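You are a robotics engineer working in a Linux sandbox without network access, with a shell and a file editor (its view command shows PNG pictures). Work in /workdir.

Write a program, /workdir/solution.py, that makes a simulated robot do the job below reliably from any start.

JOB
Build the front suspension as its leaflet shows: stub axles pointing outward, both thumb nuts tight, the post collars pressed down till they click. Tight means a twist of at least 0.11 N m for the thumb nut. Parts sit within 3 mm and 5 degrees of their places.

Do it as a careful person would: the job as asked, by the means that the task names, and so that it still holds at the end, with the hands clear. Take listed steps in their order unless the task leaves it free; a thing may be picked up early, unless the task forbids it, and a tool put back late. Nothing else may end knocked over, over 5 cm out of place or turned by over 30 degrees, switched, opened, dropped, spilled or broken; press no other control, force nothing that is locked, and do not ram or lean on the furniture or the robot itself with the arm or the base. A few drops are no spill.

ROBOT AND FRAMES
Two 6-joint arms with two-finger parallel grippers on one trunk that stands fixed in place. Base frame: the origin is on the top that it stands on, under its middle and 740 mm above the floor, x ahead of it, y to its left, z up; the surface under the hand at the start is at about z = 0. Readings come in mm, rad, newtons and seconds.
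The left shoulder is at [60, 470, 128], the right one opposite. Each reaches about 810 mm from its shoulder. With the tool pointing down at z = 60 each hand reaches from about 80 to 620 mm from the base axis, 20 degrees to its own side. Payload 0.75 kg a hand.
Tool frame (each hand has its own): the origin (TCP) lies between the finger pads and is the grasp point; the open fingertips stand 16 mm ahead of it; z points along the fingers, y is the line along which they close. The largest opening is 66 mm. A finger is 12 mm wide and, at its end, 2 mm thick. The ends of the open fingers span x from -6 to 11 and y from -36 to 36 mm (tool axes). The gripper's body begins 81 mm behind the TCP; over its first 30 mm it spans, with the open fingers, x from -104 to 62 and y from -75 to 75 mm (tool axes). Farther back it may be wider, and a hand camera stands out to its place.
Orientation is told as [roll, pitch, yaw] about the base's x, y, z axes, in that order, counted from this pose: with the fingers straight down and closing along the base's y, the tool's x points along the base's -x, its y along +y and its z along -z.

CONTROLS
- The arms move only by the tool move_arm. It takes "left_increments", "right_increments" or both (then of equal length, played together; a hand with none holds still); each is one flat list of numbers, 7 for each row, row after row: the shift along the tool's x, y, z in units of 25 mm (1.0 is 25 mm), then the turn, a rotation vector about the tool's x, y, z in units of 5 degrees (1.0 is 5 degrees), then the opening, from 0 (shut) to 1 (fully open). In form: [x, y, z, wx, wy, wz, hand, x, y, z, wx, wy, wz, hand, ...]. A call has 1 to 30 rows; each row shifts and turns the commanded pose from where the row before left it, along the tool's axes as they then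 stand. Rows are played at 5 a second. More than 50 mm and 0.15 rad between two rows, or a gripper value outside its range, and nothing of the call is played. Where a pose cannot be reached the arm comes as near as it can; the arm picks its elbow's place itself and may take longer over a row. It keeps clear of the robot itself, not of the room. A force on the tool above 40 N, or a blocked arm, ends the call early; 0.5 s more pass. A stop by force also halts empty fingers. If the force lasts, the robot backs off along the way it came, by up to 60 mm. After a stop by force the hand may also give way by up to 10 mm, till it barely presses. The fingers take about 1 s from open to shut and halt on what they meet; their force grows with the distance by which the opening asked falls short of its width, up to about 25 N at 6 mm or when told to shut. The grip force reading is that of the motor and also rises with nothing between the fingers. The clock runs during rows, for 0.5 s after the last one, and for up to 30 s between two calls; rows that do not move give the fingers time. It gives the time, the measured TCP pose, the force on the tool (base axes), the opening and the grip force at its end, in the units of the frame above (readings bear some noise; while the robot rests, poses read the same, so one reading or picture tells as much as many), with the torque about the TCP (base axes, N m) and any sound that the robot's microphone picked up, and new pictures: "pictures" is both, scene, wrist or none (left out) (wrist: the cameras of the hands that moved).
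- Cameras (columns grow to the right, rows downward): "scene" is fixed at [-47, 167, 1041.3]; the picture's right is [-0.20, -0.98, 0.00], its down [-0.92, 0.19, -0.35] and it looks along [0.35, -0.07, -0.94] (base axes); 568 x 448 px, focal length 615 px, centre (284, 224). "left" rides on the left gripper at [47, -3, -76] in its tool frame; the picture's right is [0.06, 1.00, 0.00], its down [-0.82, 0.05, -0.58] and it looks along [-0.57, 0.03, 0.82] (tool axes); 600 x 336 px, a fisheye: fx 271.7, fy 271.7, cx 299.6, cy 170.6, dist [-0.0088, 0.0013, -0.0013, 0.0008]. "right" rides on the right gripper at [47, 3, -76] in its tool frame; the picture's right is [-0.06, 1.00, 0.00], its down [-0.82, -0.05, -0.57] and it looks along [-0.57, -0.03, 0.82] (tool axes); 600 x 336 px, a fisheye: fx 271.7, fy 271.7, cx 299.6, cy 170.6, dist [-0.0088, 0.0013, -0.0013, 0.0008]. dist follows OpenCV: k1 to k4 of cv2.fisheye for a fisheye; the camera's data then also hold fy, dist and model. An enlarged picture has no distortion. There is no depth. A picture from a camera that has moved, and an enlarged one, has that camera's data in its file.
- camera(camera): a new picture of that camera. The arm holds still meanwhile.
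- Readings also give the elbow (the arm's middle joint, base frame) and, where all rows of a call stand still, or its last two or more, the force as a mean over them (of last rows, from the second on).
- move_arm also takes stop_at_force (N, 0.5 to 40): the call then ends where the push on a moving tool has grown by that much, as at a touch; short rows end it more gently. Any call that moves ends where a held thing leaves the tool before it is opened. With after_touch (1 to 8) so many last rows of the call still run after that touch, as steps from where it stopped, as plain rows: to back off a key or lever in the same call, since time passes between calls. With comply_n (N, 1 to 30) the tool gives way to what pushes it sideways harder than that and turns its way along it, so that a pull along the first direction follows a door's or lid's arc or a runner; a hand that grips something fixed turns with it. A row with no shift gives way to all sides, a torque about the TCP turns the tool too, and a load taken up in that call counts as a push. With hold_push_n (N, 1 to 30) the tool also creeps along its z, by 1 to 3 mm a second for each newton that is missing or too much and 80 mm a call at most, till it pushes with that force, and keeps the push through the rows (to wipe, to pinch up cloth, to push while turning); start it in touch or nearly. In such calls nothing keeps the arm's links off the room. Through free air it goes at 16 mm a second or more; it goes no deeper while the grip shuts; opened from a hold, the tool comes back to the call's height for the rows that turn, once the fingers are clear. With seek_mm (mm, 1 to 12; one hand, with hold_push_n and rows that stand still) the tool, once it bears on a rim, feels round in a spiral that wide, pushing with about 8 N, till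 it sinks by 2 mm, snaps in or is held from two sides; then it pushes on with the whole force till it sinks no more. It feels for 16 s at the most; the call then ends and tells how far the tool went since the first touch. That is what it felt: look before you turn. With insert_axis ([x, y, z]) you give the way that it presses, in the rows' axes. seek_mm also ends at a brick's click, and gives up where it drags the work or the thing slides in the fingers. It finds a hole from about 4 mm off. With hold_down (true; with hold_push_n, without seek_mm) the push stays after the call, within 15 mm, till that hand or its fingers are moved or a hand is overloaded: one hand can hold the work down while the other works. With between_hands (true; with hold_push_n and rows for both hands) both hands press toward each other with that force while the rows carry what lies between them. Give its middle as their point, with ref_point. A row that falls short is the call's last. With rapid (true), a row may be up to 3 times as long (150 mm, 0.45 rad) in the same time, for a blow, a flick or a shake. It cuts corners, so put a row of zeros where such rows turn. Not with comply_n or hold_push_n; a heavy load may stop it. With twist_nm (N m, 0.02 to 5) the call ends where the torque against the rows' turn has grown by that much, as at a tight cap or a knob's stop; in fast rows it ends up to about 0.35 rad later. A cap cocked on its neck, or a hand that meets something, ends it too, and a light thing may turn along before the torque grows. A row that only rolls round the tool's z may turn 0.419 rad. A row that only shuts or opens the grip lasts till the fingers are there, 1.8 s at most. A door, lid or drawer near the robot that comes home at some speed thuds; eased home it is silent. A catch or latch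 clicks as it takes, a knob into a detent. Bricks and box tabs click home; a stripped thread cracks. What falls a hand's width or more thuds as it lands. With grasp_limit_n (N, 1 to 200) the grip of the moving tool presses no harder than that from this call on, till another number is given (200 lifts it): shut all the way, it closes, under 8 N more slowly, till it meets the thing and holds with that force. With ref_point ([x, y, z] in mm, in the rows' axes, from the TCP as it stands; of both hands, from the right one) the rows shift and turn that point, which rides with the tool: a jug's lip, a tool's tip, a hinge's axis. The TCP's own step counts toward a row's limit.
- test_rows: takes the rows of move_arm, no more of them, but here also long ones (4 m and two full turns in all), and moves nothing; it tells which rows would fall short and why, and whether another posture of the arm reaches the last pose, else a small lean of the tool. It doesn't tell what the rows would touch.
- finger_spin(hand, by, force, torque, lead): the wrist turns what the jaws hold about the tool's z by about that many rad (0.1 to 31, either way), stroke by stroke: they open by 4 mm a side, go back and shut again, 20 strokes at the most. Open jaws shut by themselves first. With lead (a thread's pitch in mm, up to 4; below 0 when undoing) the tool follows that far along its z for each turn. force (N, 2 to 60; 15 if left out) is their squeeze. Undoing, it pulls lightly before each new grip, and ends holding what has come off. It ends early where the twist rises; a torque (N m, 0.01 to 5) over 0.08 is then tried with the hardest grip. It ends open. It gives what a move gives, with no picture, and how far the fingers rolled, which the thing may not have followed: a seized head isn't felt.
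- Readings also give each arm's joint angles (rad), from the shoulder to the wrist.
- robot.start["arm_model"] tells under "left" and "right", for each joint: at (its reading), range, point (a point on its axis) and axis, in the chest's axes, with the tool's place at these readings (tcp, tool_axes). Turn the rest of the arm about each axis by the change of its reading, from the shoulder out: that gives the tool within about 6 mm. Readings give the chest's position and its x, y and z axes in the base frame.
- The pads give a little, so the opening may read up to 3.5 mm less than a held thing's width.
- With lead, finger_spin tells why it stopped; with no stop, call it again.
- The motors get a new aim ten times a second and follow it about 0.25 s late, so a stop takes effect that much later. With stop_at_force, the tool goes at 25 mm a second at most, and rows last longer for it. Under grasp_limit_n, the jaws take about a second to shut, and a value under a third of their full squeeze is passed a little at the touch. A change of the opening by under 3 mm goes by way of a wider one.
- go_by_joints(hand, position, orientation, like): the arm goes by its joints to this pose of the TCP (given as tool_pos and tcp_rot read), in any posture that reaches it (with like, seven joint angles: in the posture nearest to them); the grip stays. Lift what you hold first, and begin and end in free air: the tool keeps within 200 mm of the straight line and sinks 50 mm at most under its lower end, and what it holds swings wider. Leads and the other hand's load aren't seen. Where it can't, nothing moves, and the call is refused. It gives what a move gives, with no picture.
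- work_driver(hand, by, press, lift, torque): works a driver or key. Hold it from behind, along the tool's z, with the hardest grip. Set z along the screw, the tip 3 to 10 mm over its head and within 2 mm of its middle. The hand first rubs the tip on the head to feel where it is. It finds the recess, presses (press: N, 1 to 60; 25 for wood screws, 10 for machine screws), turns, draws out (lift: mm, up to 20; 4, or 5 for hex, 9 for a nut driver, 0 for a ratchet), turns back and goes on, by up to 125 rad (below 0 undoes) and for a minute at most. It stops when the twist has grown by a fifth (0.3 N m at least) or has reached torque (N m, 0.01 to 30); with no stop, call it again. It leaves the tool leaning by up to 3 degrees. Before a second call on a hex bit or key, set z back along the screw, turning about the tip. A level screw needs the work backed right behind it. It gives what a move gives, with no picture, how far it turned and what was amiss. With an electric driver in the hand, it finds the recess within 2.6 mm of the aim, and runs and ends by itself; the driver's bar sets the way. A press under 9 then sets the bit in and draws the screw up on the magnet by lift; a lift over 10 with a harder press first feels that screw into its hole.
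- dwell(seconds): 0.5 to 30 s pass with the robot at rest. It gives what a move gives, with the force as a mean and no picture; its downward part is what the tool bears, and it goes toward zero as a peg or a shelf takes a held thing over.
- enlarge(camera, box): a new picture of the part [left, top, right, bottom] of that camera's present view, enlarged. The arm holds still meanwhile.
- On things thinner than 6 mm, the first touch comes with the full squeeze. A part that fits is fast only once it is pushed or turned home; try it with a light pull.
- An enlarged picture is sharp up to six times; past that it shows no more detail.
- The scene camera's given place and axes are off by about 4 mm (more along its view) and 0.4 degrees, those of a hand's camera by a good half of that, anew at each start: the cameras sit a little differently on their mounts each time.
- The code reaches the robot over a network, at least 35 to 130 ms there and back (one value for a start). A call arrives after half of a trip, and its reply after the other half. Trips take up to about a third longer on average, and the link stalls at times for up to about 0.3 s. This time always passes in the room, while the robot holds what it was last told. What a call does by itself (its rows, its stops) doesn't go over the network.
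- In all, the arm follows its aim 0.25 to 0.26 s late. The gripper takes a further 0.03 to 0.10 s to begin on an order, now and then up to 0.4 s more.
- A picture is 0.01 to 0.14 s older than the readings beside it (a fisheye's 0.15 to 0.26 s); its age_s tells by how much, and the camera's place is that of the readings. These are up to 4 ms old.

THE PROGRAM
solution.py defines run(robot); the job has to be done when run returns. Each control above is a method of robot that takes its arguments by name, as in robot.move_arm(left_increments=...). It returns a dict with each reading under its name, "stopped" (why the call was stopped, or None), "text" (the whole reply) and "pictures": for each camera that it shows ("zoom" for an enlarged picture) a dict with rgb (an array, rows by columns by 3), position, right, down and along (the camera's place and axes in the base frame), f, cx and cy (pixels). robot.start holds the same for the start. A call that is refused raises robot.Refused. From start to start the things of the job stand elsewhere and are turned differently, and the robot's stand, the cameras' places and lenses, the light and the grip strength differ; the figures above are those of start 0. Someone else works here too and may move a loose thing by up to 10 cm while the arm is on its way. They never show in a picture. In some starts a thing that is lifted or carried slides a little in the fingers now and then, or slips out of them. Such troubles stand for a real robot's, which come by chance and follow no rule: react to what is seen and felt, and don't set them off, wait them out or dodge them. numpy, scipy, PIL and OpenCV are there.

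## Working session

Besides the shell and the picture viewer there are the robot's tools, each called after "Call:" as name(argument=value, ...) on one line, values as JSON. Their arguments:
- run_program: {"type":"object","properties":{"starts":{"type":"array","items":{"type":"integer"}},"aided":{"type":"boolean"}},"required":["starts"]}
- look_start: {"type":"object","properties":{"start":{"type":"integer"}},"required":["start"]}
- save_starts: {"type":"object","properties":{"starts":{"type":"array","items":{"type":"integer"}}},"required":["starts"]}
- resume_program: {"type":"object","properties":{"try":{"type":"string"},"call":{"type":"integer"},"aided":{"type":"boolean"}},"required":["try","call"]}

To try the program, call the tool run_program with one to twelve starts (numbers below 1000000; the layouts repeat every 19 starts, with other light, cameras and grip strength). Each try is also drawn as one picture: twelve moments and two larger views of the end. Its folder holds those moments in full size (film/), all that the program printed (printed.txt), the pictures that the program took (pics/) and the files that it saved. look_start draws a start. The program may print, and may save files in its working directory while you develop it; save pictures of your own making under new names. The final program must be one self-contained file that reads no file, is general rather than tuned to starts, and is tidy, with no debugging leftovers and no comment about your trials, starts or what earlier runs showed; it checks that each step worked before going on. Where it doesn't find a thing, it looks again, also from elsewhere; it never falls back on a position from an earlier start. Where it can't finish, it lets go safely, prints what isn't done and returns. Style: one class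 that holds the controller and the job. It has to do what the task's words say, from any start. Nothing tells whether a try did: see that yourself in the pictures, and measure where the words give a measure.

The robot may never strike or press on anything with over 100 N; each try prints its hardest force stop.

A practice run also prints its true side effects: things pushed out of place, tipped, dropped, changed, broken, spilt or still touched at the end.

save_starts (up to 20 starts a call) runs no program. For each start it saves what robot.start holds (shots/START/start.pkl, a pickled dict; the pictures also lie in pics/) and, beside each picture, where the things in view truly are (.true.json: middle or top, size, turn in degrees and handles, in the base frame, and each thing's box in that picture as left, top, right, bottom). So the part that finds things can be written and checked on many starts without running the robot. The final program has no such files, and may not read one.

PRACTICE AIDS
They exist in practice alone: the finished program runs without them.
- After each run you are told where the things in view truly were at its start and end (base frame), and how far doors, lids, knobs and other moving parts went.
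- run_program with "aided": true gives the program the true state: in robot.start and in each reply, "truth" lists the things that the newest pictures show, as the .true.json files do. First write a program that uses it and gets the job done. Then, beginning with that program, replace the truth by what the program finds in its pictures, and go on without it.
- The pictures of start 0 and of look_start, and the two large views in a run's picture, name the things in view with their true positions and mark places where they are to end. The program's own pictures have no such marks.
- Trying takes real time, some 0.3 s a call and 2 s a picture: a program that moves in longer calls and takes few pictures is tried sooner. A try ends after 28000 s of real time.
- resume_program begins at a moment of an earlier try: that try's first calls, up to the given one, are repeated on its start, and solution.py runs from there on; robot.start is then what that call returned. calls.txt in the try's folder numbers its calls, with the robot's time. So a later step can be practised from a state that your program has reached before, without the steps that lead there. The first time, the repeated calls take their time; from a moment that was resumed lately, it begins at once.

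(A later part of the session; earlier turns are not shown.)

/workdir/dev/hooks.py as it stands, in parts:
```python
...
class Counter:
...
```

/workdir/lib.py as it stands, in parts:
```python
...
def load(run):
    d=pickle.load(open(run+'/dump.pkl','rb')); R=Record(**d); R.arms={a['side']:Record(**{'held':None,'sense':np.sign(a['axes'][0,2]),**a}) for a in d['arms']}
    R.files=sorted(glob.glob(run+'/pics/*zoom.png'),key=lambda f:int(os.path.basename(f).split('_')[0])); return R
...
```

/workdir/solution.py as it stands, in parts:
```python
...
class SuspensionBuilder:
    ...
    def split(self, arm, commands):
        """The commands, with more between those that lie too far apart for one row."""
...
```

Call:
run_program(starts=[146,150,151,152,153,154,155,156,157,158,159,160], aided=false)

```text
start 146: the program ran to its end; ended at 1912 s after 1111 calls; force stops 0; side effects: none; picture: runs/038_start146/film.png
truly, at the start (base frame, mm): riser block middle [273.0, 318.0, 4.0], turned 12.0 degrees; lower wishbone middle [326.0, -152.0, 23.0], turned -18.0 degrees; left steering block middle [429.0, 349.0, 9.0], turned -105.0 degrees; kingpin spring middle [519.0, 239.0, 6.0], turned -179.0 degrees; upper wishbone middle [390.0, 206.0, 4.0], turned 73.0 degrees; riser block middle [446.0, -73.0, 4.0], turned 177.0 degrees; lower wishbone middle [233.0, -228.0, 23.0], turned -89.0 degrees; right steering block middle [415.0, -168.0, 9.0], turned -166.0 degrees; kingpin spring middle [371.0, -89.0, 6.0], turned 20.0 degrees; upper wishbone middle [298.0, -260.0, 4.0], turned -93.0 degrees; cross brace middle [222.0, -350.0, 4.0], turned 93.0 degrees; foam bumper middle [87.0, 274.0, 11.0], turned 74.0 degrees; bumper plate middle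 [412.0, -302.0, 4.0], turned -148.0 degrees; thumb nut middle [291.0, 258.0, 6.0], turned 22.0 degrees; post collar middle [216.0, 96.0, 5.0], turned 29.0 degrees; thumb nut middle [175.0, -20.0, 6.0], turned 95.0 degrees
truly, at the end (base frame, mm): riser block middle [367.0, -14.0, 27.0], turned 90.0 degrees; lower wishbone middle [367.0, 63.0, 53.0], turned 90.0 degrees; left steering block middle [378.0, 101.0, 47.0], turned -89.0 degrees; kingpin spring middle [367.0, 92.0, 59.0], turned -48.0 degrees; upper wishbone middle [367.0, 63.0, 70.0], turned 91.0 degrees; riser block middle [367.0, 34.0, 27.0], turned 90.0 degrees; lower wishbone middle [367.0, -43.0, 53.0], turned -90.0 degrees; right steering block middle [380.0, -80.0, 47.0], turned -88.0 degrees; kingpin spring middle [367.0, -72.0, 59.0], turned 84.0 degrees; upper wishbone middle [367.0, -43.0, 70.0], turned -90.0 degrees; cross brace middle [383.0, 10.0, 78.0], turned -90.0 degrees; foam bumper middle [302.0, 10.0, 34.0], turned -90.0 degrees; bumper plate middle [305.0, 10.0, 49.0], turned -90.0 degrees; thumb nut middle [383.0, -14.0, 87.0], turned -72.0 degrees; post collar middle [305.0, -20.0, 58.0], turned -61.0 degrees; thumb nut middle [383.0, 34.0, 87.0], turned 55.0 degrees
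The front suspension is built.

start 150: the program ran to its end; ended at 1731 s after 962 calls; force stops 0; side effects: none; picture: runs/038_start150/film.png
truly, at the start (base frame, mm): riser block middle [292.0, -101.0, 4.0], turned -30.0 degrees; lower wishbone middle [302.0, 179.0, 23.0], turned 18.0 degrees; left steering block middle [161.0, 298.0, 9.0], turned 106.0 degrees; kingpin spring middle [255.0, 102.0, 6.0], turned 5.0 degrees; upper wishbone middle [378.0, 321.0, 4.0], turned 100.0 degrees; riser block middle [142.0, -146.0, 4.0], turned 89.0 degrees; lower wishbone middle [174.0, -289.0, 23.0], turned -175.0 degrees; right steering block middle [396.0, -131.0, 9.0], turned -83.0 degrees; upper wishbone middle [387.0, -246.0, 4.0], turned -114.0 degrees; cross brace middle [264.0, -182.0, 4.0], turned 162.0 degrees; foam bumper middle [475.0, 401.0, 11.0], turned -60.0 degrees; bumper plate middle [475.0, -343.0, 4.0], turned 43.0 degrees; thumb nut middle [151.0, 34.0, 6.0], turned 158.0 degrees; post collar middle [187.0, 92.0, 5.0], turned -68.0 degrees; thumb nut middle [342.0, -131.0, 6.0], turned -61.0 degrees; post collar middle [248.0, -87.0, 5.0], turned -113.0 degrees
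truly, at the end (base frame, mm): riser block middle [367.0, 34.0, 27.0], turned -90.0 degrees; lower wishbone middle [367.0, 63.0, 53.0], turned 90.0 degrees; left steering block middle [379.0, 100.0, 47.0], turned -90.0 degrees; kingpin spring middle [367.0, 93.0, 59.0], turned -120.0 degrees; upper wishbone middle [367.0, -43.0, 70.0], turned -90.0 degrees; riser block middle [367.0, -14.0, 27.0], turned 90.0 degrees; lower wishbone middle [367.0, -43.0, 53.0], turned -90.0 degrees; right steering block middle [379.0, -80.0, 47.0], turned -90.0 degrees; kingpin spring middle [367.0, -73.0, 59.0], turned 172.0 degrees; upper wishbone middle [367.0, 63.0, 70.0], turned 90.0 degrees; cross brace middle [383.0, 10.0, 78.0], turned -90.0 degrees; foam bumper middle [302.0, 10.0, 34.0], turned -90.0 degrees; bumper plate middle [305.0, 10.0, 49.0], turned 90.0 degrees; thumb nut middle [383.0, -14.0, 87.0], turned 153.0 degrees; post collar middle [305.0, 40.0, 58.0], turned -154.0 degrees; thumb nut middle [383.0, 34.0, 87.0], turned -25.0 degrees
The front suspension is built.

start 151: the program ran to its end; ended at 1862 s after 1052 calls; force stops 0; side effects: none; picture: runs/038_start151/film.png
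truly, at the start (base frame, mm): riser block middle [149.0, 304.0, 4.0], turned 66.0 degrees; lower wishbone middle [4.0, 314.0, 23.0], turned 177.0 degrees; left steering block middle [317.0, 369.0, 9.0], turned 132.0 degrees; kingpin spring middle [304.0, 208.0, 6.0], turned 109.0 degrees; upper wishbone middle [199.0, 232.0, 4.0], turned 99.0 degrees; riser block middle [354.0, -142.0, 4.0], turned -158.0 degrees; lower wishbone middle [146.0, -264.0, 23.0], turned 21.0 degrees; right steering block middle [225.0, 130.0, 9.0], turned -119.0 degrees; kingpin spring middle [158.0, -80.0, 6.0], turned -37.0 degrees; upper wishbone middle [293.0, -128.0, 4.0], turned -102.0 degrees; cross brace middle [51.0, -155.0, 4.0], turned -157.0 degrees; foam bumper middle [426.0, 329.0, 11.0], turned -101.0 degrees; bumper plate middle [361.0, -17.0, 4.0], turned 89.0 degrees; thumb nut middle [144.0, 211.0, 6.0], turned 86.0 degrees; post collar middle [93.0, 60.0, 5.0], turned 169.0 degrees; thumb nut middle [164.0, -146.0, 6.0], turned -138.0 degrees
truly, at the end (base frame, mm): riser block middle [267.0, -14.0, 27.0], turned 90.0 degrees; lower wishbone middle [267.0, -43.0, 53.0], turned -90.0 degrees; left steering block middle [278.0, 100.0, 47.0], turned -89.0 degrees; kingpin spring middle [266.0, 92.0, 59.0], turned -67.0 degrees; upper wishbone middle [267.0, 63.0, 70.0], turned 90.0 degrees; riser block middle [267.0, 34.0, 27.0], turned 90.0 degrees; lower wishbone middle [267.0, 63.0, 53.0], turned 90.0 degrees; right steering block middle [279.0, -80.0, 47.0], turned -91.0 degrees; kingpin spring middle [267.0, -73.0, 59.0], turned 11.0 degrees; upper wishbone middle [267.0, -43.0, 70.0], turned -90.0 degrees; cross brace middle [283.0, 10.0, 78.0], turned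 -90.0 degrees; foam bumper middle [202.0, 10.0, 34.0], turned -90.0 degrees; bumper plate middle [205.0, 10.0, 49.0], turned 90.0 degrees; thumb nut middle [283.0, -14.0, 87.0], turned 49.0 degrees; post collar middle [205.0, 40.0, 58.0], turned 77.0 degrees; thumb nut middle [283.0, 34.0, 87.0], turned -96.0 degrees
The front suspension is built.

start 152: the program ran to its end; ended at 1840 s after 1020 calls; force stops 0; side effects: none; picture: runs/038_start152/film.png
truly, at the start (base frame, mm): riser block middle [455.0, -25.0, 4.0], turned -156.0 degrees; lower wishbone middle [97.0, 193.0, 23.0], turned -140.0 degrees; left steering block middle [449.0, 202.0, 9.0], turned -7.0 degrees; kingpin spring middle [272.0, 158.0, 6.0], turned 146.0 degrees; upper wishbone middle [241.0, 309.0, 4.0], turned 114.0 degrees; riser block middle [167.0, 46.0, 4.0], turned 73.0 degrees; lower wishbone middle [147.0, -146.0, 23.0], turned 80.0 degrees; right steering block middle [376.0, 252.0, 9.0], turned -177.0 degrees; kingpin spring middle [225.0, -118.0, 6.0], turned 126.0 degrees; upper wishbone middle [301.0, -81.0, 4.0], turned -94.0 degrees; cross brace middle [382.0, -6.0, 4.0], turned 152.0 degrees; foam bumper middle [364.0, 453.0, 11.0], turned -143.0 degrees; bumper plate middle [447.0, -138.0, 4.0], turned 63.0 degrees; thumb nut middle [311.0, 254.0, 6.0], turned 179.0 degrees; post collar middle [233.0, 127.0, 5.0], turned 0.0 degrees; thumb nut middle [213.0, -5.0, 6.0], turned -18.0 degrees
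truly, at the end (base frame, mm): riser block middle [367.0, 134.0, 27.0], turned -90.0 degrees; lower wishbone middle [367.0, 163.0, 53.0], turned 90.0 degrees; left steering block middle [378.0, 200.0, 47.0], turned -91.0 degrees; kingpin spring middle [366.0, 192.0, 59.0], turned 38.0 degrees; upper wishbone middle [367.0, 163.0, 70.0], turned 90.0 degrees; riser block middle [367.0, 86.0, 27.0], turned 90.0 degrees; lower wishbone middle [367.0, 57.0, 53.0], turned -90.0 degrees; right steering block middle [379.0, 20.0, 47.0], turned -90.0 degrees; kingpin spring middle [367.0, 29.0, 59.0], turned 170.0 degrees; upper wishbone middle [367.0, 57.0, 70.0], turned -90.0 degrees; cross brace middle [383.0, 110.0, 78.0], turned 90.0 degrees; foam bumper middle [302.0, 110.0, 34.0], turned -90.0 degrees; bumper plate middle [305.0, 110.0, 49.0], turned -90.0 degrees; thumb nut middle [383.0, 134.0, 87.0], turned 160.0 degrees; post collar middle [305.0, 140.0, 58.0], turned -89.0 degrees; thumb nut middle [383.0, 86.0, 87.0], turned -47.0 degrees
The front suspension is built.

start 153: the program ran to its end; ended at 1690 s after 937 calls; force stops 0; side effects: none; picture: runs/038_start153/film.png
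truly, at the start (base frame, mm): riser block middle [461.0, 72.0, 4.0], turned -92.0 degrees; lower wishbone middle [383.0, 167.0, 23.0], turned -116.0 degrees; left steering block middle [174.0, 99.0, 9.0], turned 27.0 degrees; kingpin spring middle [350.0, 357.0, 6.0], turned -80.0 degrees; upper wishbone middle [269.0, 225.0, 4.0], turned 73.0 degrees; riser block middle [165.0, 20.0, 4.0], turned 65.0 degrees; lower wishbone middle [91.0, -141.0, 23.0], turned -38.0 degrees; right steering block middle [368.0, -159.0, 9.0], turned -44.0 degrees; kingpin spring middle [279.0, -68.0, 6.0], turned 45.0 degrees; upper wishbone middle [217.0, -172.0, 4.0], turned -117.0 degrees; cross brace middle [397.0, -327.0, 4.0], turned -57.0 degrees; foam bumper middle [530.0, 319.0, 11.0], turned 16.0 degrees; bumper plate middle [457.0, -60.0, 4.0], turned -65.0 degrees; thumb nut middle [226.0, 39.0, 6.0], turned -109.0 degrees; post collar middle [278.0, 136.0, 5.0], turned -107.0 degrees; thumb nut middle [180.0, -94.0, 6.0], turned -98.0 degrees
truly, at the end (base frame, mm): riser block middle [367.0, 34.0, 27.0], turned 90.0 degrees; lower wishbone middle [367.0, 63.0, 53.0], turned 90.0 degrees; left steering block middle [379.0, 100.0, 47.0], turned -90.0 degrees; kingpin spring middle [366.0, -71.0, 59.0], turned -25.0 degrees; upper wishbone middle [367.0, 63.0, 70.0], turned 90.0 degrees; riser block middle [367.0, -14.0, 27.0], turned 90.0 degrees; lower wishbone middle [367.0, -43.0, 53.0], turned -90.0 degrees; right steering block middle [379.0, -80.0, 47.0], turned -90.0 degrees; kingpin spring middle [367.0, 92.0, 59.0], turned -107.0 degrees; upper wishbone middle [367.0, -42.0, 70.0], turned -90.0 degrees; cross brace middle [383.0, 10.0, 78.0], turned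 90.0 degrees; foam bumper middle [302.0, 11.0, 34.0], turned -90.0 degrees; bumper plate middle [305.0, 10.0, 49.0], turned -90.0 degrees; thumb nut middle [383.0, 34.0, 87.0], turned 98.0 degrees; post collar middle [305.0, -20.0, 58.0], turned 153.0 degrees; thumb nut middle [383.0, -14.0, 87.0], turned -138.0 degrees
The front suspension is built.

start 154: the program ran to its end; ended at 1808 s after 981 calls; force stops 0; side effects: none; picture: runs/038_start154/film.png
truly, at the start (base frame, mm): riser block middle [266.0, 117.0, 4.0], turned 97.0 degrees; lower wishbone middle [355.0, 218.0, 23.0], turned 158.0 degrees; left steering block middle [166.0, 111.0, 9.0], turned 115.0 degrees; kingpin spring middle [236.0, 205.0, 6.0], turned 102.0 degrees; upper wishbone middle [316.0, 359.0, 4.0], turned 63.0 degrees; riser block middle [164.0, -37.0, 4.0], turned -20.0 degrees; lower wishbone middle [136.0, -125.0, 23.0], turned 99.0 degrees; right steering block middle [419.0, -73.0, 9.0], turned 110.0 degrees; kingpin spring middle [265.0, 16.0, 6.0], turned -48.0 degrees; upper wishbone middle [343.0, -164.0, 4.0], turned -94.0 degrees; cross brace middle [454.0, -209.0, 4.0], turned 86.0 degrees; foam bumper middle [441.0, 272.0, 11.0], turned -82.0 degrees; bumper plate middle [306.0, -37.0, 4.0], turned 12.0 degrees; thumb nut middle [211.0, 260.0, 6.0], turned -87.0 degrees; post collar middle [222.0, 44.0, 5.0], turned -105.0 degrees; thumb nut middle [182.0, 41.0, 6.0], turned -27.0 degrees
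truly, at the end (base frame, mm): riser block middle [367.0, 134.0, 27.0], turned 90.0 degrees; lower wishbone middle [367.0, 163.0, 53.0], turned 90.0 degrees; left steering block middle [379.0, 201.0, 47.0], turned -90.0 degrees; kingpin spring middle [367.0, 192.0, 59.0], turned -27.0 degrees; upper wishbone middle [367.0, 163.0, 70.0], turned 90.0 degrees; riser block middle [367.0, 86.0, 27.0], turned 90.0 degrees; lower wishbone middle [367.0, 57.0, 53.0], turned -90.0 degrees; right steering block middle [379.0, 20.0, 47.0], turned -90.0 degrees; kingpin spring middle [367.0, 28.0, 59.0], turned -173.0 degrees; upper wishbone middle [367.0, 57.0, 70.0], turned -90.0 degrees; cross brace middle [383.0, 110.0, 78.0], turned -90.0 degrees; foam bumper middle [302.0, 110.0, 34.0], turned -90.0 degrees; bumper plate middle [305.0, 110.0, 49.0], turned -90.0 degrees; thumb nut middle [383.0, 134.0, 87.0], turned -111.0 degrees; post collar middle [305.0, 80.0, 58.0], turned 165.0 degrees; thumb nut middle [383.0, 86.0, 87.0], turned -57.0 degrees
The front suspension is built.

start 155: the program ran to its end; ended at 1579 s after 866 calls; force stops 0; side effects: none; picture: runs/038_start155/film.png
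truly, at the start (base frame, mm): riser block middle [71.0, 107.0, 4.0], turned -134.0 degrees; lower wishbone middle [190.0, 304.0, 23.0], turned 120.0 degrees; left steering block middle [211.0, 169.0, 9.0], turned 136.0 degrees; kingpin spring middle [157.0, -76.0, 6.0], turned 51.0 degrees; upper wishbone middle [309.0, 198.0, 4.0], turned 107.0 degrees; riser block middle [84.0, -50.0, 4.0], turned 19.0 degrees; lower wishbone middle [75.0, -149.0, 23.0], turned 34.0 degrees; right steering block middle [260.0, -275.0, 9.0], turned -74.0 degrees; kingpin spring middle [390.0, 121.0, 6.0], turned -22.0 degrees; upper wishbone middle [348.0, -251.0, 4.0], turned -69.0 degrees; cross brace middle [387.0, -87.0, 4.0], turned 75.0 degrees; foam bumper middle [490.0, 351.0, 11.0], turned 145.0 degrees; bumper plate middle [273.0, -105.0, 4.0], turned -35.0 degrees; thumb nut middle [213.0, 25.0, 6.0], turned 5.0 degrees; post collar middle [207.0, -91.0, 5.0], turned -90.0 degrees; thumb nut middle [190.0, -156.0, 6.0], turned -121.0 degrees
truly, at the end (base frame, mm): riser block middle [317.0, -14.0, 27.0], turned -90.0 degrees; lower wishbone middle [317.0, 63.0, 53.0], turned 90.0 degrees; left steering block middle [329.0, 100.0, 47.0], turned -89.0 degrees; kingpin spring middle [317.0, -72.0, 59.0], turned 102.0 degrees; upper wishbone middle [317.0, 63.0, 70.0], turned 90.0 degrees; riser block middle [317.0, 34.0, 27.0], turned 90.0 degrees; lower wishbone middle [317.0, -43.0, 53.0], turned -90.0 degrees; right steering block middle [329.0, -80.0, 47.0], turned -89.0 degrees; kingpin spring middle [317.0, 91.0, 59.0], turned -31.0 degrees; upper wishbone middle [317.0, -43.0, 70.0], turned -90.0 degrees; cross brace middle [333.0, 10.0, 78.0], turned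 90.0 degrees; foam bumper middle [252.0, 10.0, 34.0], turned -90.0 degrees; bumper plate middle [255.0, 10.0, 49.0], turned -90.0 degrees; thumb nut middle [333.0, 34.0, 87.0], turned -30.0 degrees; post collar middle [255.0, -20.0, 58.0], turned -9.0 degrees; thumb nut middle [333.0, -14.0, 87.0], turned -165.0 degrees
The front suspension is built.

start 156: the program ran to its end; ended at 1678 s after 941 calls; force stops 0; side effects: none; picture: runs/038_start156/film.png
truly, at the start (base frame, mm): riser block middle [273.0, 192.0, 4.0], turned 109.0 degrees; lower wishbone middle [37.0, 244.0, 23.0], turned -89.0 degrees; left steering block middle [104.0, 210.0, 9.0], turned -127.0 degrees; kingpin spring middle [334.0, -107.0, 6.0], turned 98.0 degrees; upper wishbone middle [296.0, 363.0, 4.0], turned 58.0 degrees; riser block middle [194.0, -5.0, 4.0], turned 18.0 degrees; lower wishbone middle [269.0, -89.0, 23.0], turned -106.0 degrees; right steering block middle [388.0, -80.0, 9.0], turned 131.0 degrees; kingpin spring middle [424.0, -278.0, 6.0], turned 172.0 degrees; upper wishbone middle [236.0, -209.0, 4.0], turned -68.0 degrees; cross brace middle [360.0, -179.0, 4.0], turned -76.0 degrees; foam bumper middle [463.0, 381.0, 11.0], turned -100.0 degrees; bumper plate middle [412.0, -198.0, 4.0], turned 90.0 degrees; thumb nut middle [281.0, 279.0, 6.0], turned 8.0 degrees; post collar middle [201.0, 90.0, 5.0], turned 74.0 degrees; thumb nut middle [95.0, -98.0, 6.0], turned -19.0 degrees
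truly, at the end (base frame, mm): riser block middle [317.0, 84.0, 27.0], turned 90.0 degrees; lower wishbone middle [317.0, 7.0, 53.0], turned -90.0 degrees; left steering block middle [329.0, 150.0, 47.0], turned -90.0 degrees; kingpin spring middle [317.0, 142.0, 59.0], turned 37.0 degrees; upper wishbone middle [316.0, 113.0, 70.0], turned 90.0 degrees; riser block middle [317.0, 36.0, 27.0], turned 90.0 degrees; lower wishbone middle [317.0, 113.0, 53.0], turned 90.0 degrees; right steering block middle [329.0, -30.0, 47.0], turned -90.0 degrees; kingpin spring middle [317.0, -22.0, 59.0], turned -142.0 degrees; upper wishbone middle [317.0, 8.0, 70.0], turned -90.0 degrees; cross brace middle [333.0, 60.0, 78.0], turned -90.0 degrees; foam bumper middle [252.0, 60.0, 34.0], turned -90.0 degrees; bumper plate middle [255.0, 60.0, 49.0], turned 90.0 degrees; thumb nut middle [333.0, 84.0, 87.0], turned -24.0 degrees; post collar middle [255.0, 90.0, 58.0], turned -16.0 degrees; thumb nut middle [333.0, 36.0, 87.0], turned -59.0 degrees
The front suspension is built.

start 157: the program ran to its end; ended at 1601 s after 917 calls; force stops 0; side effects: none; picture: runs/038_start157/film.png
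truly, at the start (base frame, mm): riser block middle [373.0, 160.0, 4.0], turned 20.0 degrees; lower wishbone middle [169.0, 284.0, 23.0], turned -168.0 degrees; left steering block middle [107.0, 128.0, 9.0], turned 49.0 degrees; kingpin spring middle [389.0, -68.0, 6.0], turned 109.0 degrees; upper wishbone middle [354.0, 262.0, 4.0], turned 58.0 degrees; riser block middle [211.0, -251.0, 4.0], turned 171.0 degrees; lower wishbone middle [264.0, 109.0, 23.0], turned -139.0 degrees; right steering block middle [335.0, -175.0, 9.0], turned -171.0 degrees; kingpin spring middle [175.0, 148.0, 6.0], turned 177.0 degrees; upper wishbone middle [326.0, -272.0, 4.0], turned -59.0 degrees; cross brace middle [457.0, -231.0, 4.0], turned 170.0 degrees; foam bumper middle [316.0, 392.0, 11.0], turned -161.0 degrees; bumper plate middle [462.0, -334.0, 4.0], turned -149.0 degrees; thumb nut middle [61.0, 68.0, 6.0], turned -23.0 degrees; post collar middle [177.0, -76.0, 5.0], turned -58.0 degrees; thumb nut middle [233.0, -131.0, 6.0], turned -178.0 degrees
truly, at the end (base frame, mm): riser block middle [317.0, 34.0, 27.0], turned 90.0 degrees; lower wishbone middle [317.0, -43.0, 53.0], turned -90.0 degrees; left steering block middle [329.0, 100.0, 47.0], turned -89.0 degrees; kingpin spring middle [316.0, -72.0, 59.0], turned 76.0 degrees; upper wishbone middle [317.0, 63.0, 70.0], turned 90.0 degrees; riser block middle [317.0, -14.0, 27.0], turned 90.0 degrees; lower wishbone middle [317.0, 63.0, 53.0], turned 90.0 degrees; right steering block middle [329.0, -80.0, 47.0], turned -91.0 degrees; kingpin spring middle [317.0, 92.0, 59.0], turned 45.0 degrees; upper wishbone middle [317.0, -43.0, 70.0], turned -90.0 degrees; cross brace middle [333.0, 10.0, 78.0],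 turned -90.0 degrees; foam bumper middle [252.0, 11.0, 34.0], turned -90.0 degrees; bumper plate middle [255.0, 10.0, 49.0], turned -90.0 degrees; thumb nut middle [333.0, -14.0, 87.0], turned 90.0 degrees; post collar middle [255.0, -20.0, 58.0], turned -148.0 degrees; thumb nut middle [333.0, 34.0, 87.0], turned -158.0 degrees
The front suspension is built.

start 158: the program ran to its end; ended at 1905 s after 1076 calls; force stops 0; side effects: none; picture: runs/038_start158/film.png
truly, at the start (base frame, mm): riser block middle [263.0, -8.0, 4.0], turned -23.0 degrees; lower wishbone middle [380.0, 169.0, 23.0], turned 118.0 degrees; left steering block middle [273.0, 381.0, 9.0], turned -45.0 degrees; kingpin spring middle [160.0, 206.0, 6.0], turned -21.0 degrees; upper wishbone middle [263.0, 208.0, 4.0], turned 108.0 degrees; riser block middle [443.0, -50.0, 4.0], turned -129.0 degrees; lower wishbone middle [62.0, -111.0, 23.0], turned -133.0 degrees; right steering block middle [325.0, 84.0, 9.0], turned -52.0 degrees; kingpin spring middle [455.0, 0.0, 6.0], turned -17.0 degrees; upper wishbone middle [320.0, -302.0, 4.0], turned -83.0 degrees; cross brace middle [164.0, -174.0, 4.0], turned 171.0 degrees; foam bumper middle [457.0, 281.0, 11.0], turned -17.0 degrees; bumper plate middle [368.0, -135.0, 4.0], turned 168.0 degrees; thumb nut middle [152.0, 58.0, 6.0], turned 94.0 degrees; post collar middle [194.0, 87.0, 5.0], turned -62.0 degrees; thumb nut middle [338.0, -196.0, 6.0], turned 164.0 degrees
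truly, at the end (base frame, mm): riser block middle [367.0, 34.0, 27.0], turned -90.0 degrees; lower wishbone middle [367.0, 63.0, 53.0], turned 90.0 degrees; left steering block middle [379.0, 101.0, 47.0], turned -90.0 degrees; kingpin spring middle [367.0, -72.0, 59.0], turned 31.0 degrees; upper wishbone middle [367.0, 63.0, 70.0], turned 90.0 degrees; riser block middle [367.0, -14.0, 27.0], turned 90.0 degrees; lower wishbone middle [367.0, -43.0, 53.0], turned -90.0 degrees; right steering block middle [379.0, -80.0, 47.0], turned -91.0 degrees; kingpin spring middle [367.0, 93.0, 59.0], turned -90.0 degrees; upper wishbone middle [367.0, -42.0, 70.0], turned -90.0 degrees; cross brace middle [383.0, 10.0, 78.0], turned -90.0 degrees; foam bumper middle [302.0, 10.0, 34.0], turned -90.0 degrees; bumper plate middle [305.0, 10.0, 49.0], turned -90.0 degrees; thumb nut middle [383.0, 34.0, 87.0], turned 51.0 degrees; post collar middle [305.0, -20.0, 58.0], turned -162.0 degrees; thumb nut middle [383.0, -14.0, 87.0], turned 99.0 degrees
The front suspension is built.

start 159: the program ran to its end; ended at 1938 s after 1111 calls; force stops 0; side effects: none; picture: runs/038_start159/film.png
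truly, at the start (base frame, mm): riser block middle [269.0, 125.0, 4.0], turned 120.0 degrees; lower wishbone middle [455.0, -39.0, 23.0], turned -99.0 degrees; left steering block middle [386.0, -70.0, 9.0], turned -114.0 degrees; kingpin spring middle [307.0, 303.0, 6.0], turned -159.0 degrees; upper wishbone middle [314.0, 204.0, 4.0], turned 122.0 degrees; riser block middle [165.0, -27.0, 4.0], turned -48.0 degrees; lower wishbone middle [171.0, -168.0, 23.0], turned 160.0 degrees; right steering block middle [326.0, -135.0, 9.0], turned -89.0 degrees; kingpin spring middle [300.0, -84.0, 6.0], turned 12.0 degrees; upper wishbone middle [347.0, -244.0, 4.0], turned -89.0 degrees; cross brace middle [441.0, -183.0, 4.0], turned -158.0 degrees; foam bumper middle [418.0, 379.0, 11.0], turned -150.0 degrees; bumper plate middle [394.0, 130.0, 4.0], turned -3.0 degrees; thumb nut middle [203.0, 217.0, 6.0], turned -65.0 degrees; post collar middle [220.0, 91.0, 5.0], turned 143.0 degrees; thumb nut middle [235.0, -100.0, 6.0], turned -89.0 degrees
truly, at the end (base frame, mm): riser block middle [367.0, 34.0, 27.0], turned 90.0 degrees; lower wishbone middle [367.0, 63.0, 53.0], turned 90.0 degrees; left steering block middle [379.0, 100.0, 47.0], turned -90.0 degrees; kingpin spring middle [366.0, -72.0, 59.0], turned -108.0 degrees; upper wishbone middle [367.0, 63.0, 70.0], turned 90.0 degrees; riser block middle [367.0, -14.0, 27.0], turned -90.0 degrees; lower wishbone middle [367.0, -43.0, 53.0], turned -90.0 degrees; right steering block middle [379.0, -80.0, 47.0], turned -91.0 degrees; kingpin spring middle [367.0, 92.0, 59.0], turned -59.0 degrees; upper wishbone middle [367.0, -43.0, 70.0], turned -90.0 degrees; cross brace middle [383.0, 10.0, 78.0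], turned 90.0 degrees; foam bumper middle [302.0, 10.0, 34.0], turned -90.0 degrees; bumper plate middle [305.0, 10.0, 49.0], turned -90.0 degrees; thumb nut middle [383.0, -14.0, 87.0], turned -160.0 degrees; post collar middle [305.0, -20.0, 58.0], turned 51.0 degrees; thumb nut middle [383.0, 34.0, 87.0], turned -45.0 degrees
The front suspension is built.

start 160: the program ran to its end; ended at 2003 s after 1123 calls; force stops 0; side effects: none; picture: runs/038_start160/film.png
truly, at the start (base frame, mm): riser block middle [233.0, 173.0, 4.0], turned 5.0 degrees; lower wishbone middle [-29.0, 125.0, 23.0], turned -174.0 degrees; left steering block middle [291.0, 119.0, 9.0], turned -26.0 degrees; kingpin spring middle [184.0, 187.0, 6.0], turned -129.0 degrees; upper wishbone middle [209.0, 279.0, 4.0], turned 70.0 degrees; riser block middle [17.0, -240.0, 4.0], turned -171.0 degrees; lower wishbone middle [147.0, -310.0, 23.0], turned -123.0 degrees; right steering block middle [183.0, -190.0, 9.0], turned -175.0 degrees; kingpin spring middle [162.0, -89.0, 6.0], turned -179.0 degrees; upper wishbone middle [324.0, -184.0, 4.0], turned -100.0 degrees; cross brace middle [257.0, -88.0, 4.0], turned -171.0 degrees; foam bumper middle [326.0, 386.0, 11.0], turned -79.0 degrees; bumper plate middle [452.0, -247.0, 4.0], turned -14.0 degrees; thumb nut middle [64.0, 65.0, 6.0], turned -2.0 degrees; post collar middle [179.0, 104.0, 5.0], turned -120.0 degrees; thumb nut middle [245.0, -276.0, 6.0], turned 156.0 degrees
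truly, at the end (base frame, mm): riser block middle [267.0, 34.0, 27.0], turned 90.0 degrees; lower wishbone middle [267.0, 63.0, 53.0], turned 90.0 degrees; left steering block middle [279.0, 100.0, 47.0], turned -89.0 degrees; kingpin spring middle [267.0, 92.0, 59.0], turned 106.0 degrees; upper wishbone middle [267.0, -42.0, 70.0], turned -90.0 degrees; riser block middle [267.0, -14.0, 27.0], turned 90.0 degrees; lower wishbone middle [267.0, -43.0, 53.0], turned -90.0 degrees; right steering block middle [279.0, -80.0, 47.0], turned -90.0 degrees; kingpin spring middle [267.0, -72.0, 59.0], turned -128.0 degrees; upper wishbone middle [267.0, 63.0, 70.0], turned 90.0 degrees; cross brace middle [283.0, 10.0, 78.0], turned -90.0 degrees; foam bumper middle [202.0, 10.0, 34.0], turned -90.0 degrees; bumper plate middle [205.0, 10.0, 49.0], turned 90.0 degrees; thumb nut middle [283.0, 34.0, 87.0], turned -162.0 degrees; post collar middle [205.0, 40.0, 58.0], turned 129.0 degrees; thumb nut middle [283.0, -14.0, 87.0], turned 122.0 degrees
The front suspension is built.
```

View /workdir/runs/038_start160/film.png

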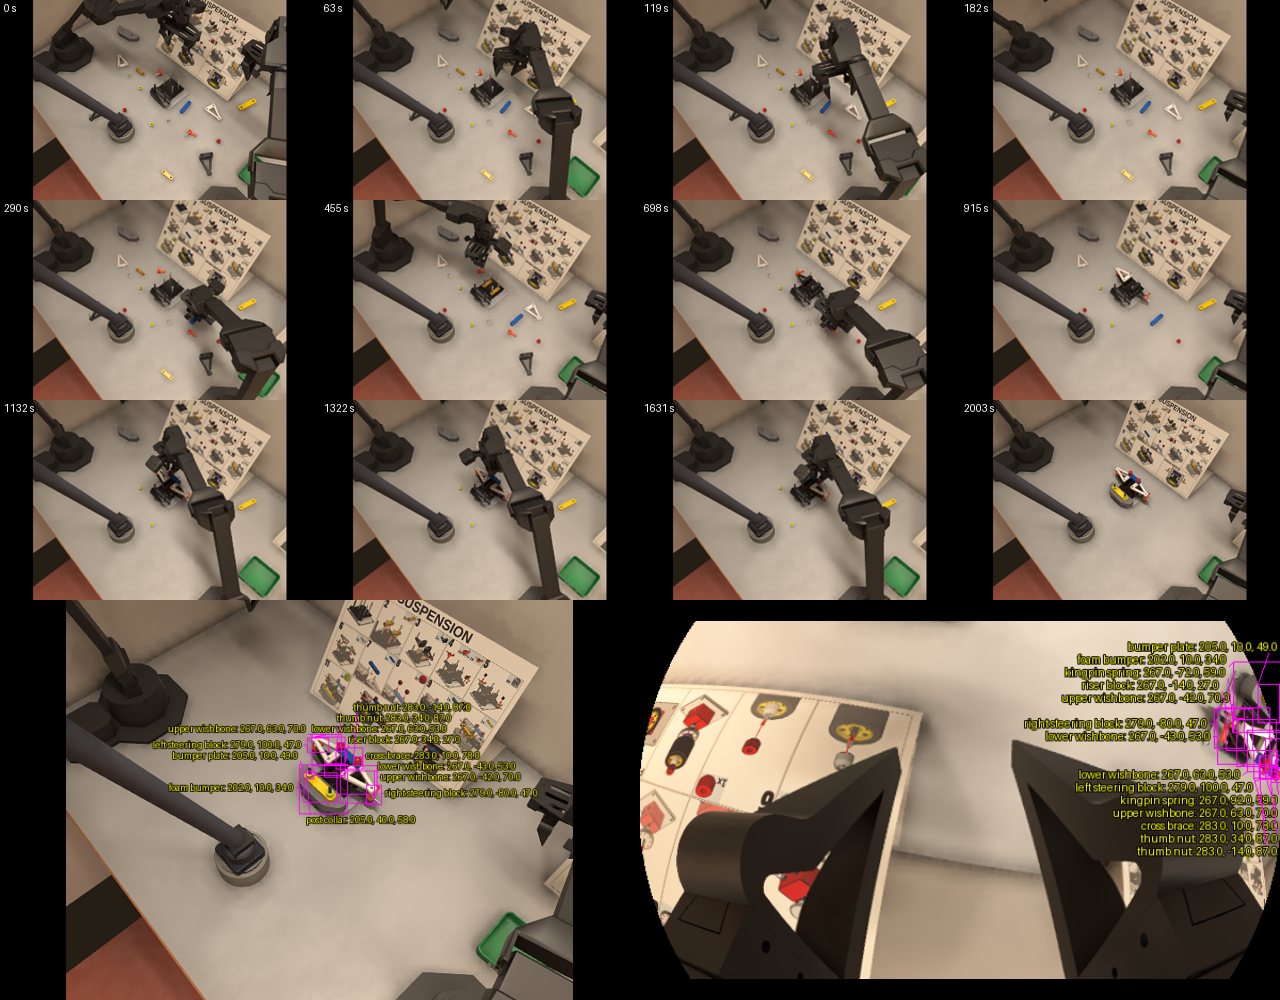

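```bash
cd /workdir && ls runs/038_start160 runs/038_start160/film; ls runs/038_start160/pics | tail -8; tail -5 runs/038_start160/calls.txt | cut -c1-300; grep -n -i -E "click|snap|thud|pop|left the tool" runs/038_start160/calls.txt | head; cat sheet.py
```

```text
runs/038_start160:
calls.txt
film
film.png
pics
printed.txt
solution.py

runs/038_start160/film:
00_0s.png
01_63s.png
02_119s.png
03_182s.png
04_290s.png
05_455s.png
06_698s.png
07_915s.png
08_1132s.png
09_1322s.png
10_1631s.png
11_2003s.png
838_zoom.json
838_zoom.png
847_zoom.json
847_zoom.png
859_zoom.json
859_zoom.png
862_zoom.json
862_zoom.png
1119 1987.4 s enlarge
1120 1998.3 s go_by_joints
1121 1999.3 s move_arm
1122 2000.1 s go_by_joints
1123 2003.3 s move_arm
import sys, glob, cv2, numpy as np, os
run, lo, hi, out = sys.argv[1], int(sys.argv[2]), int(sys.argv[3]), sys.argv[4]
S = int(sys.argv[5]) if len(sys.argv) > 5 else 220
fs = [f for f in sorted(glob.glob(run + '/pics/*_zoom.png'), key=lambda f: int(os.path.basename(f).split('_')[0])) if lo <= int(os.path.basename(f).split('_')[0]) <= hi]
n = 1540 // S; tiles = []
for f in fs:
    t = cv2.resize(cv2.imread(f), (S, S), interpolation=cv2.INTER_AREA)
    cv2.putText(t, os.path.basename(f).split('_')[0], (3, 16), 0, 0.55, (0, 255, 255), 2); tiles.append(t)
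while len(tiles) % n: tiles.append(np.zeros((S, S, 3), np.uint8))
cv2.imwrite(out, np.vstack([np.hstack(tiles[i:i + n]) for i in range(0, len(tiles), n)]))
```

```bash
cd /workdir && python - <<'EOF'
import glob,os,cv2,numpy as np
runs=sorted(glob.glob('runs/038_start*'))
S=250; tiles=[]
for r in runs:
    fs=sorted(glob.glob(r+'/pics/*_zoom.png'),key=lambda f:int(os.path.basename(f).split('_')[0]))
    print(r,len(fs))
    for f in (fs[-5],fs[-1]):
        t=cv2.resize(cv2.imread(f),(S,S),interpolation=cv2.INTER_AREA)
        cv2.putText(t,r[-3:]+' '+os.path.basename(f).split('_')[0],(3,16),0,0.55,(0,255,255),2); tiles.append(t)
cv2.imwrite('tmp/end038.png',np.vstack([np.hstack(tiles[i:i+6]) for i in range(0,len(tiles),6)]))
EOF
cmp solution.py runs/038_start160/solution.py && echo same; cat runs/038_start*/printed.txt | sort | uniq -c | head -20
```

```text
runs/038_start146 139
runs/038_start150 141
runs/038_start151 136
runs/038_start152 136
runs/038_start153 130
runs/038_start154 149
runs/038_start155 121
runs/038_start156 130
runs/038_start157 122
runs/038_start158 147
runs/038_start159 161
runs/038_start160 142
same
     12 The front suspension is built.
```

View /workdir/tmp/end038.png

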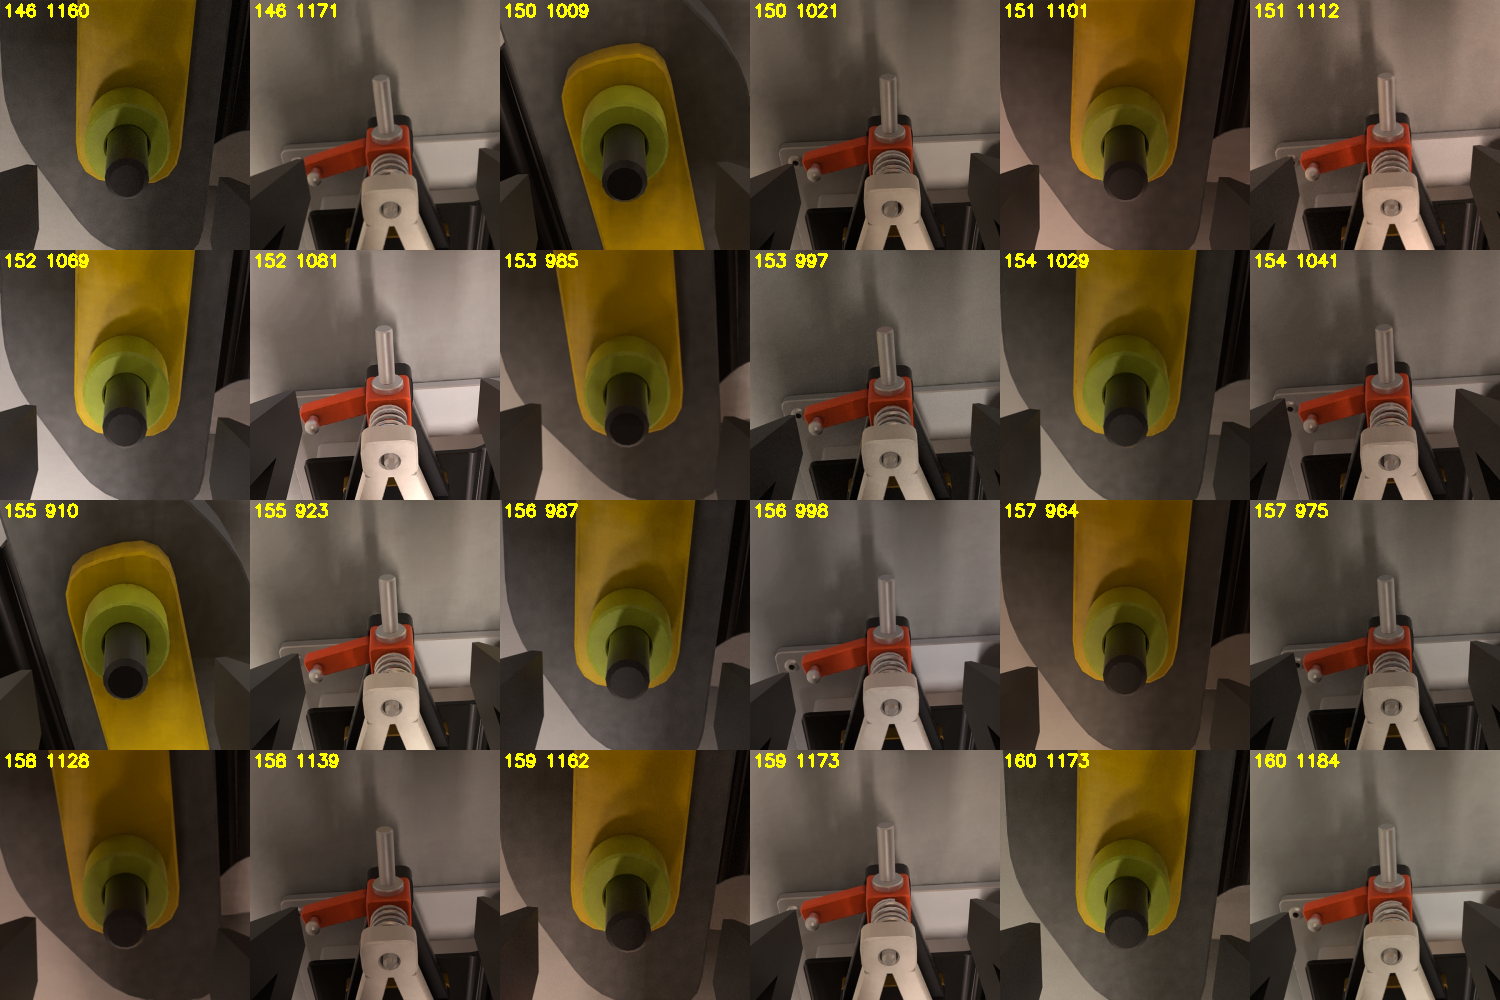

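```bash
cd /workdir && python - <<'EOF'
import glob,os,json,numpy as np
for r in sorted(glob.glob('runs/038_start*')):
    fs=sorted(glob.glob(r+'/pics/*_zoom.json'),key=lambda f:int(os.path.basename(f).split('_')[0]))
    d=[(int(os.path.basename(f).split('_')[0]),json.load(open(f))) for f in fs]
    from collections import Counter
    F=Counter(round(j['f']) for n,j in d)
    print(r[-3:],F.most_common(3))
    top=[f for f,c in F.most_common(2)]
    for t in top: print('   ',t,[n for n,j in d if round(j['f'])==t])
EOF
```

```text
146 [(536, 8), (406, 5), (484, 3)]
    536 [34, 62, 66, 70, 75, 79, 82, 87]
    406 [1026, 1029, 1045, 1051, 1060]
150 [(536, 22), (564, 2), (521, 2)]
    536 [11, 34, 63, 67, 71, 76, 80, 85, 89, 101, 105, 110, 114, 117, 121, 125, 129, 133, 137, 140, 144, 147]
    564 [7, 248]
151 [(536, 16), (480, 2), (499, 2)]
    536 [30, 34, 67, 71, 75, 80, 84, 89, 92, 96, 99, 104, 108, 113, 116, 121]
    480 [39, 342]
152 [(536, 11), (728, 3), (616, 3)]
    536 [35, 63, 67, 71, 76, 80, 85, 90, 95, 99, 103]
    728 [31, 48, 234]
153 [(536, 11), (204, 3), (1513, 3)]
    536 [26, 34, 63, 67, 71, 76, 80, 84, 89, 93, 97]
    204 [348, 366, 421]
154 [(536, 23), (564, 2), (520, 2)]
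    536 [34, 62, 66, 70, 75, 79, 84, 89, 93, 98, 102, 106, 109, 114, 118, 121, 125, 129, 133, 136, 140, 144, 148]
    564 [7, 527]
155 [(536, 9), (478, 2), (549, 2)]
    536 [34, 63, 67, 71, 76, 80, 84, 88, 92]
    478 [19, 808]
156 [(536, 15), (515, 2), (473, 2)]
    536 [33, 61, 65, 69, 74, 78, 82, 87, 90, 94, 98, 103, 106, 110, 114]
    515 [53, 454]
157 [(536, 10), (476, 2), (513, 2)]
    536 [34, 63, 67, 71, 76, 80, 84, 88, 93, 612]
    476 [19, 39]
158 [(536, 17), (1519, 4), (482, 3)]
    536 [34, 63, 67, 71, 76, 80, 84, 89, 92, 97, 101, 105, 108, 113, 116, 121, 125]
    1519 [611, 634, 1112, 1118]
159 [(536, 12), (403, 4), (1509, 3)]
    536 [34, 63, 67, 71, 76, 80, 83, 88, 92, 95, 100, 105]
    403 [820, 865, 1057, 1063]
160 [(536, 19), (494, 3), (482, 2)]
    536 [15, 34, 64, 68, 72, 77, 81, 84, 89, 93, 96, 101, 105, 108, 113, 117, 122, 125, 128]
    494 [285, 295, 559]
```

```bash
cd /workdir && python sheet.py runs/038_start159 100 2000 tmp/s159.png 110 && python sheet.py runs/038_start146 100 2000 tmp/s146.png 110
```

```text
(no output)
```

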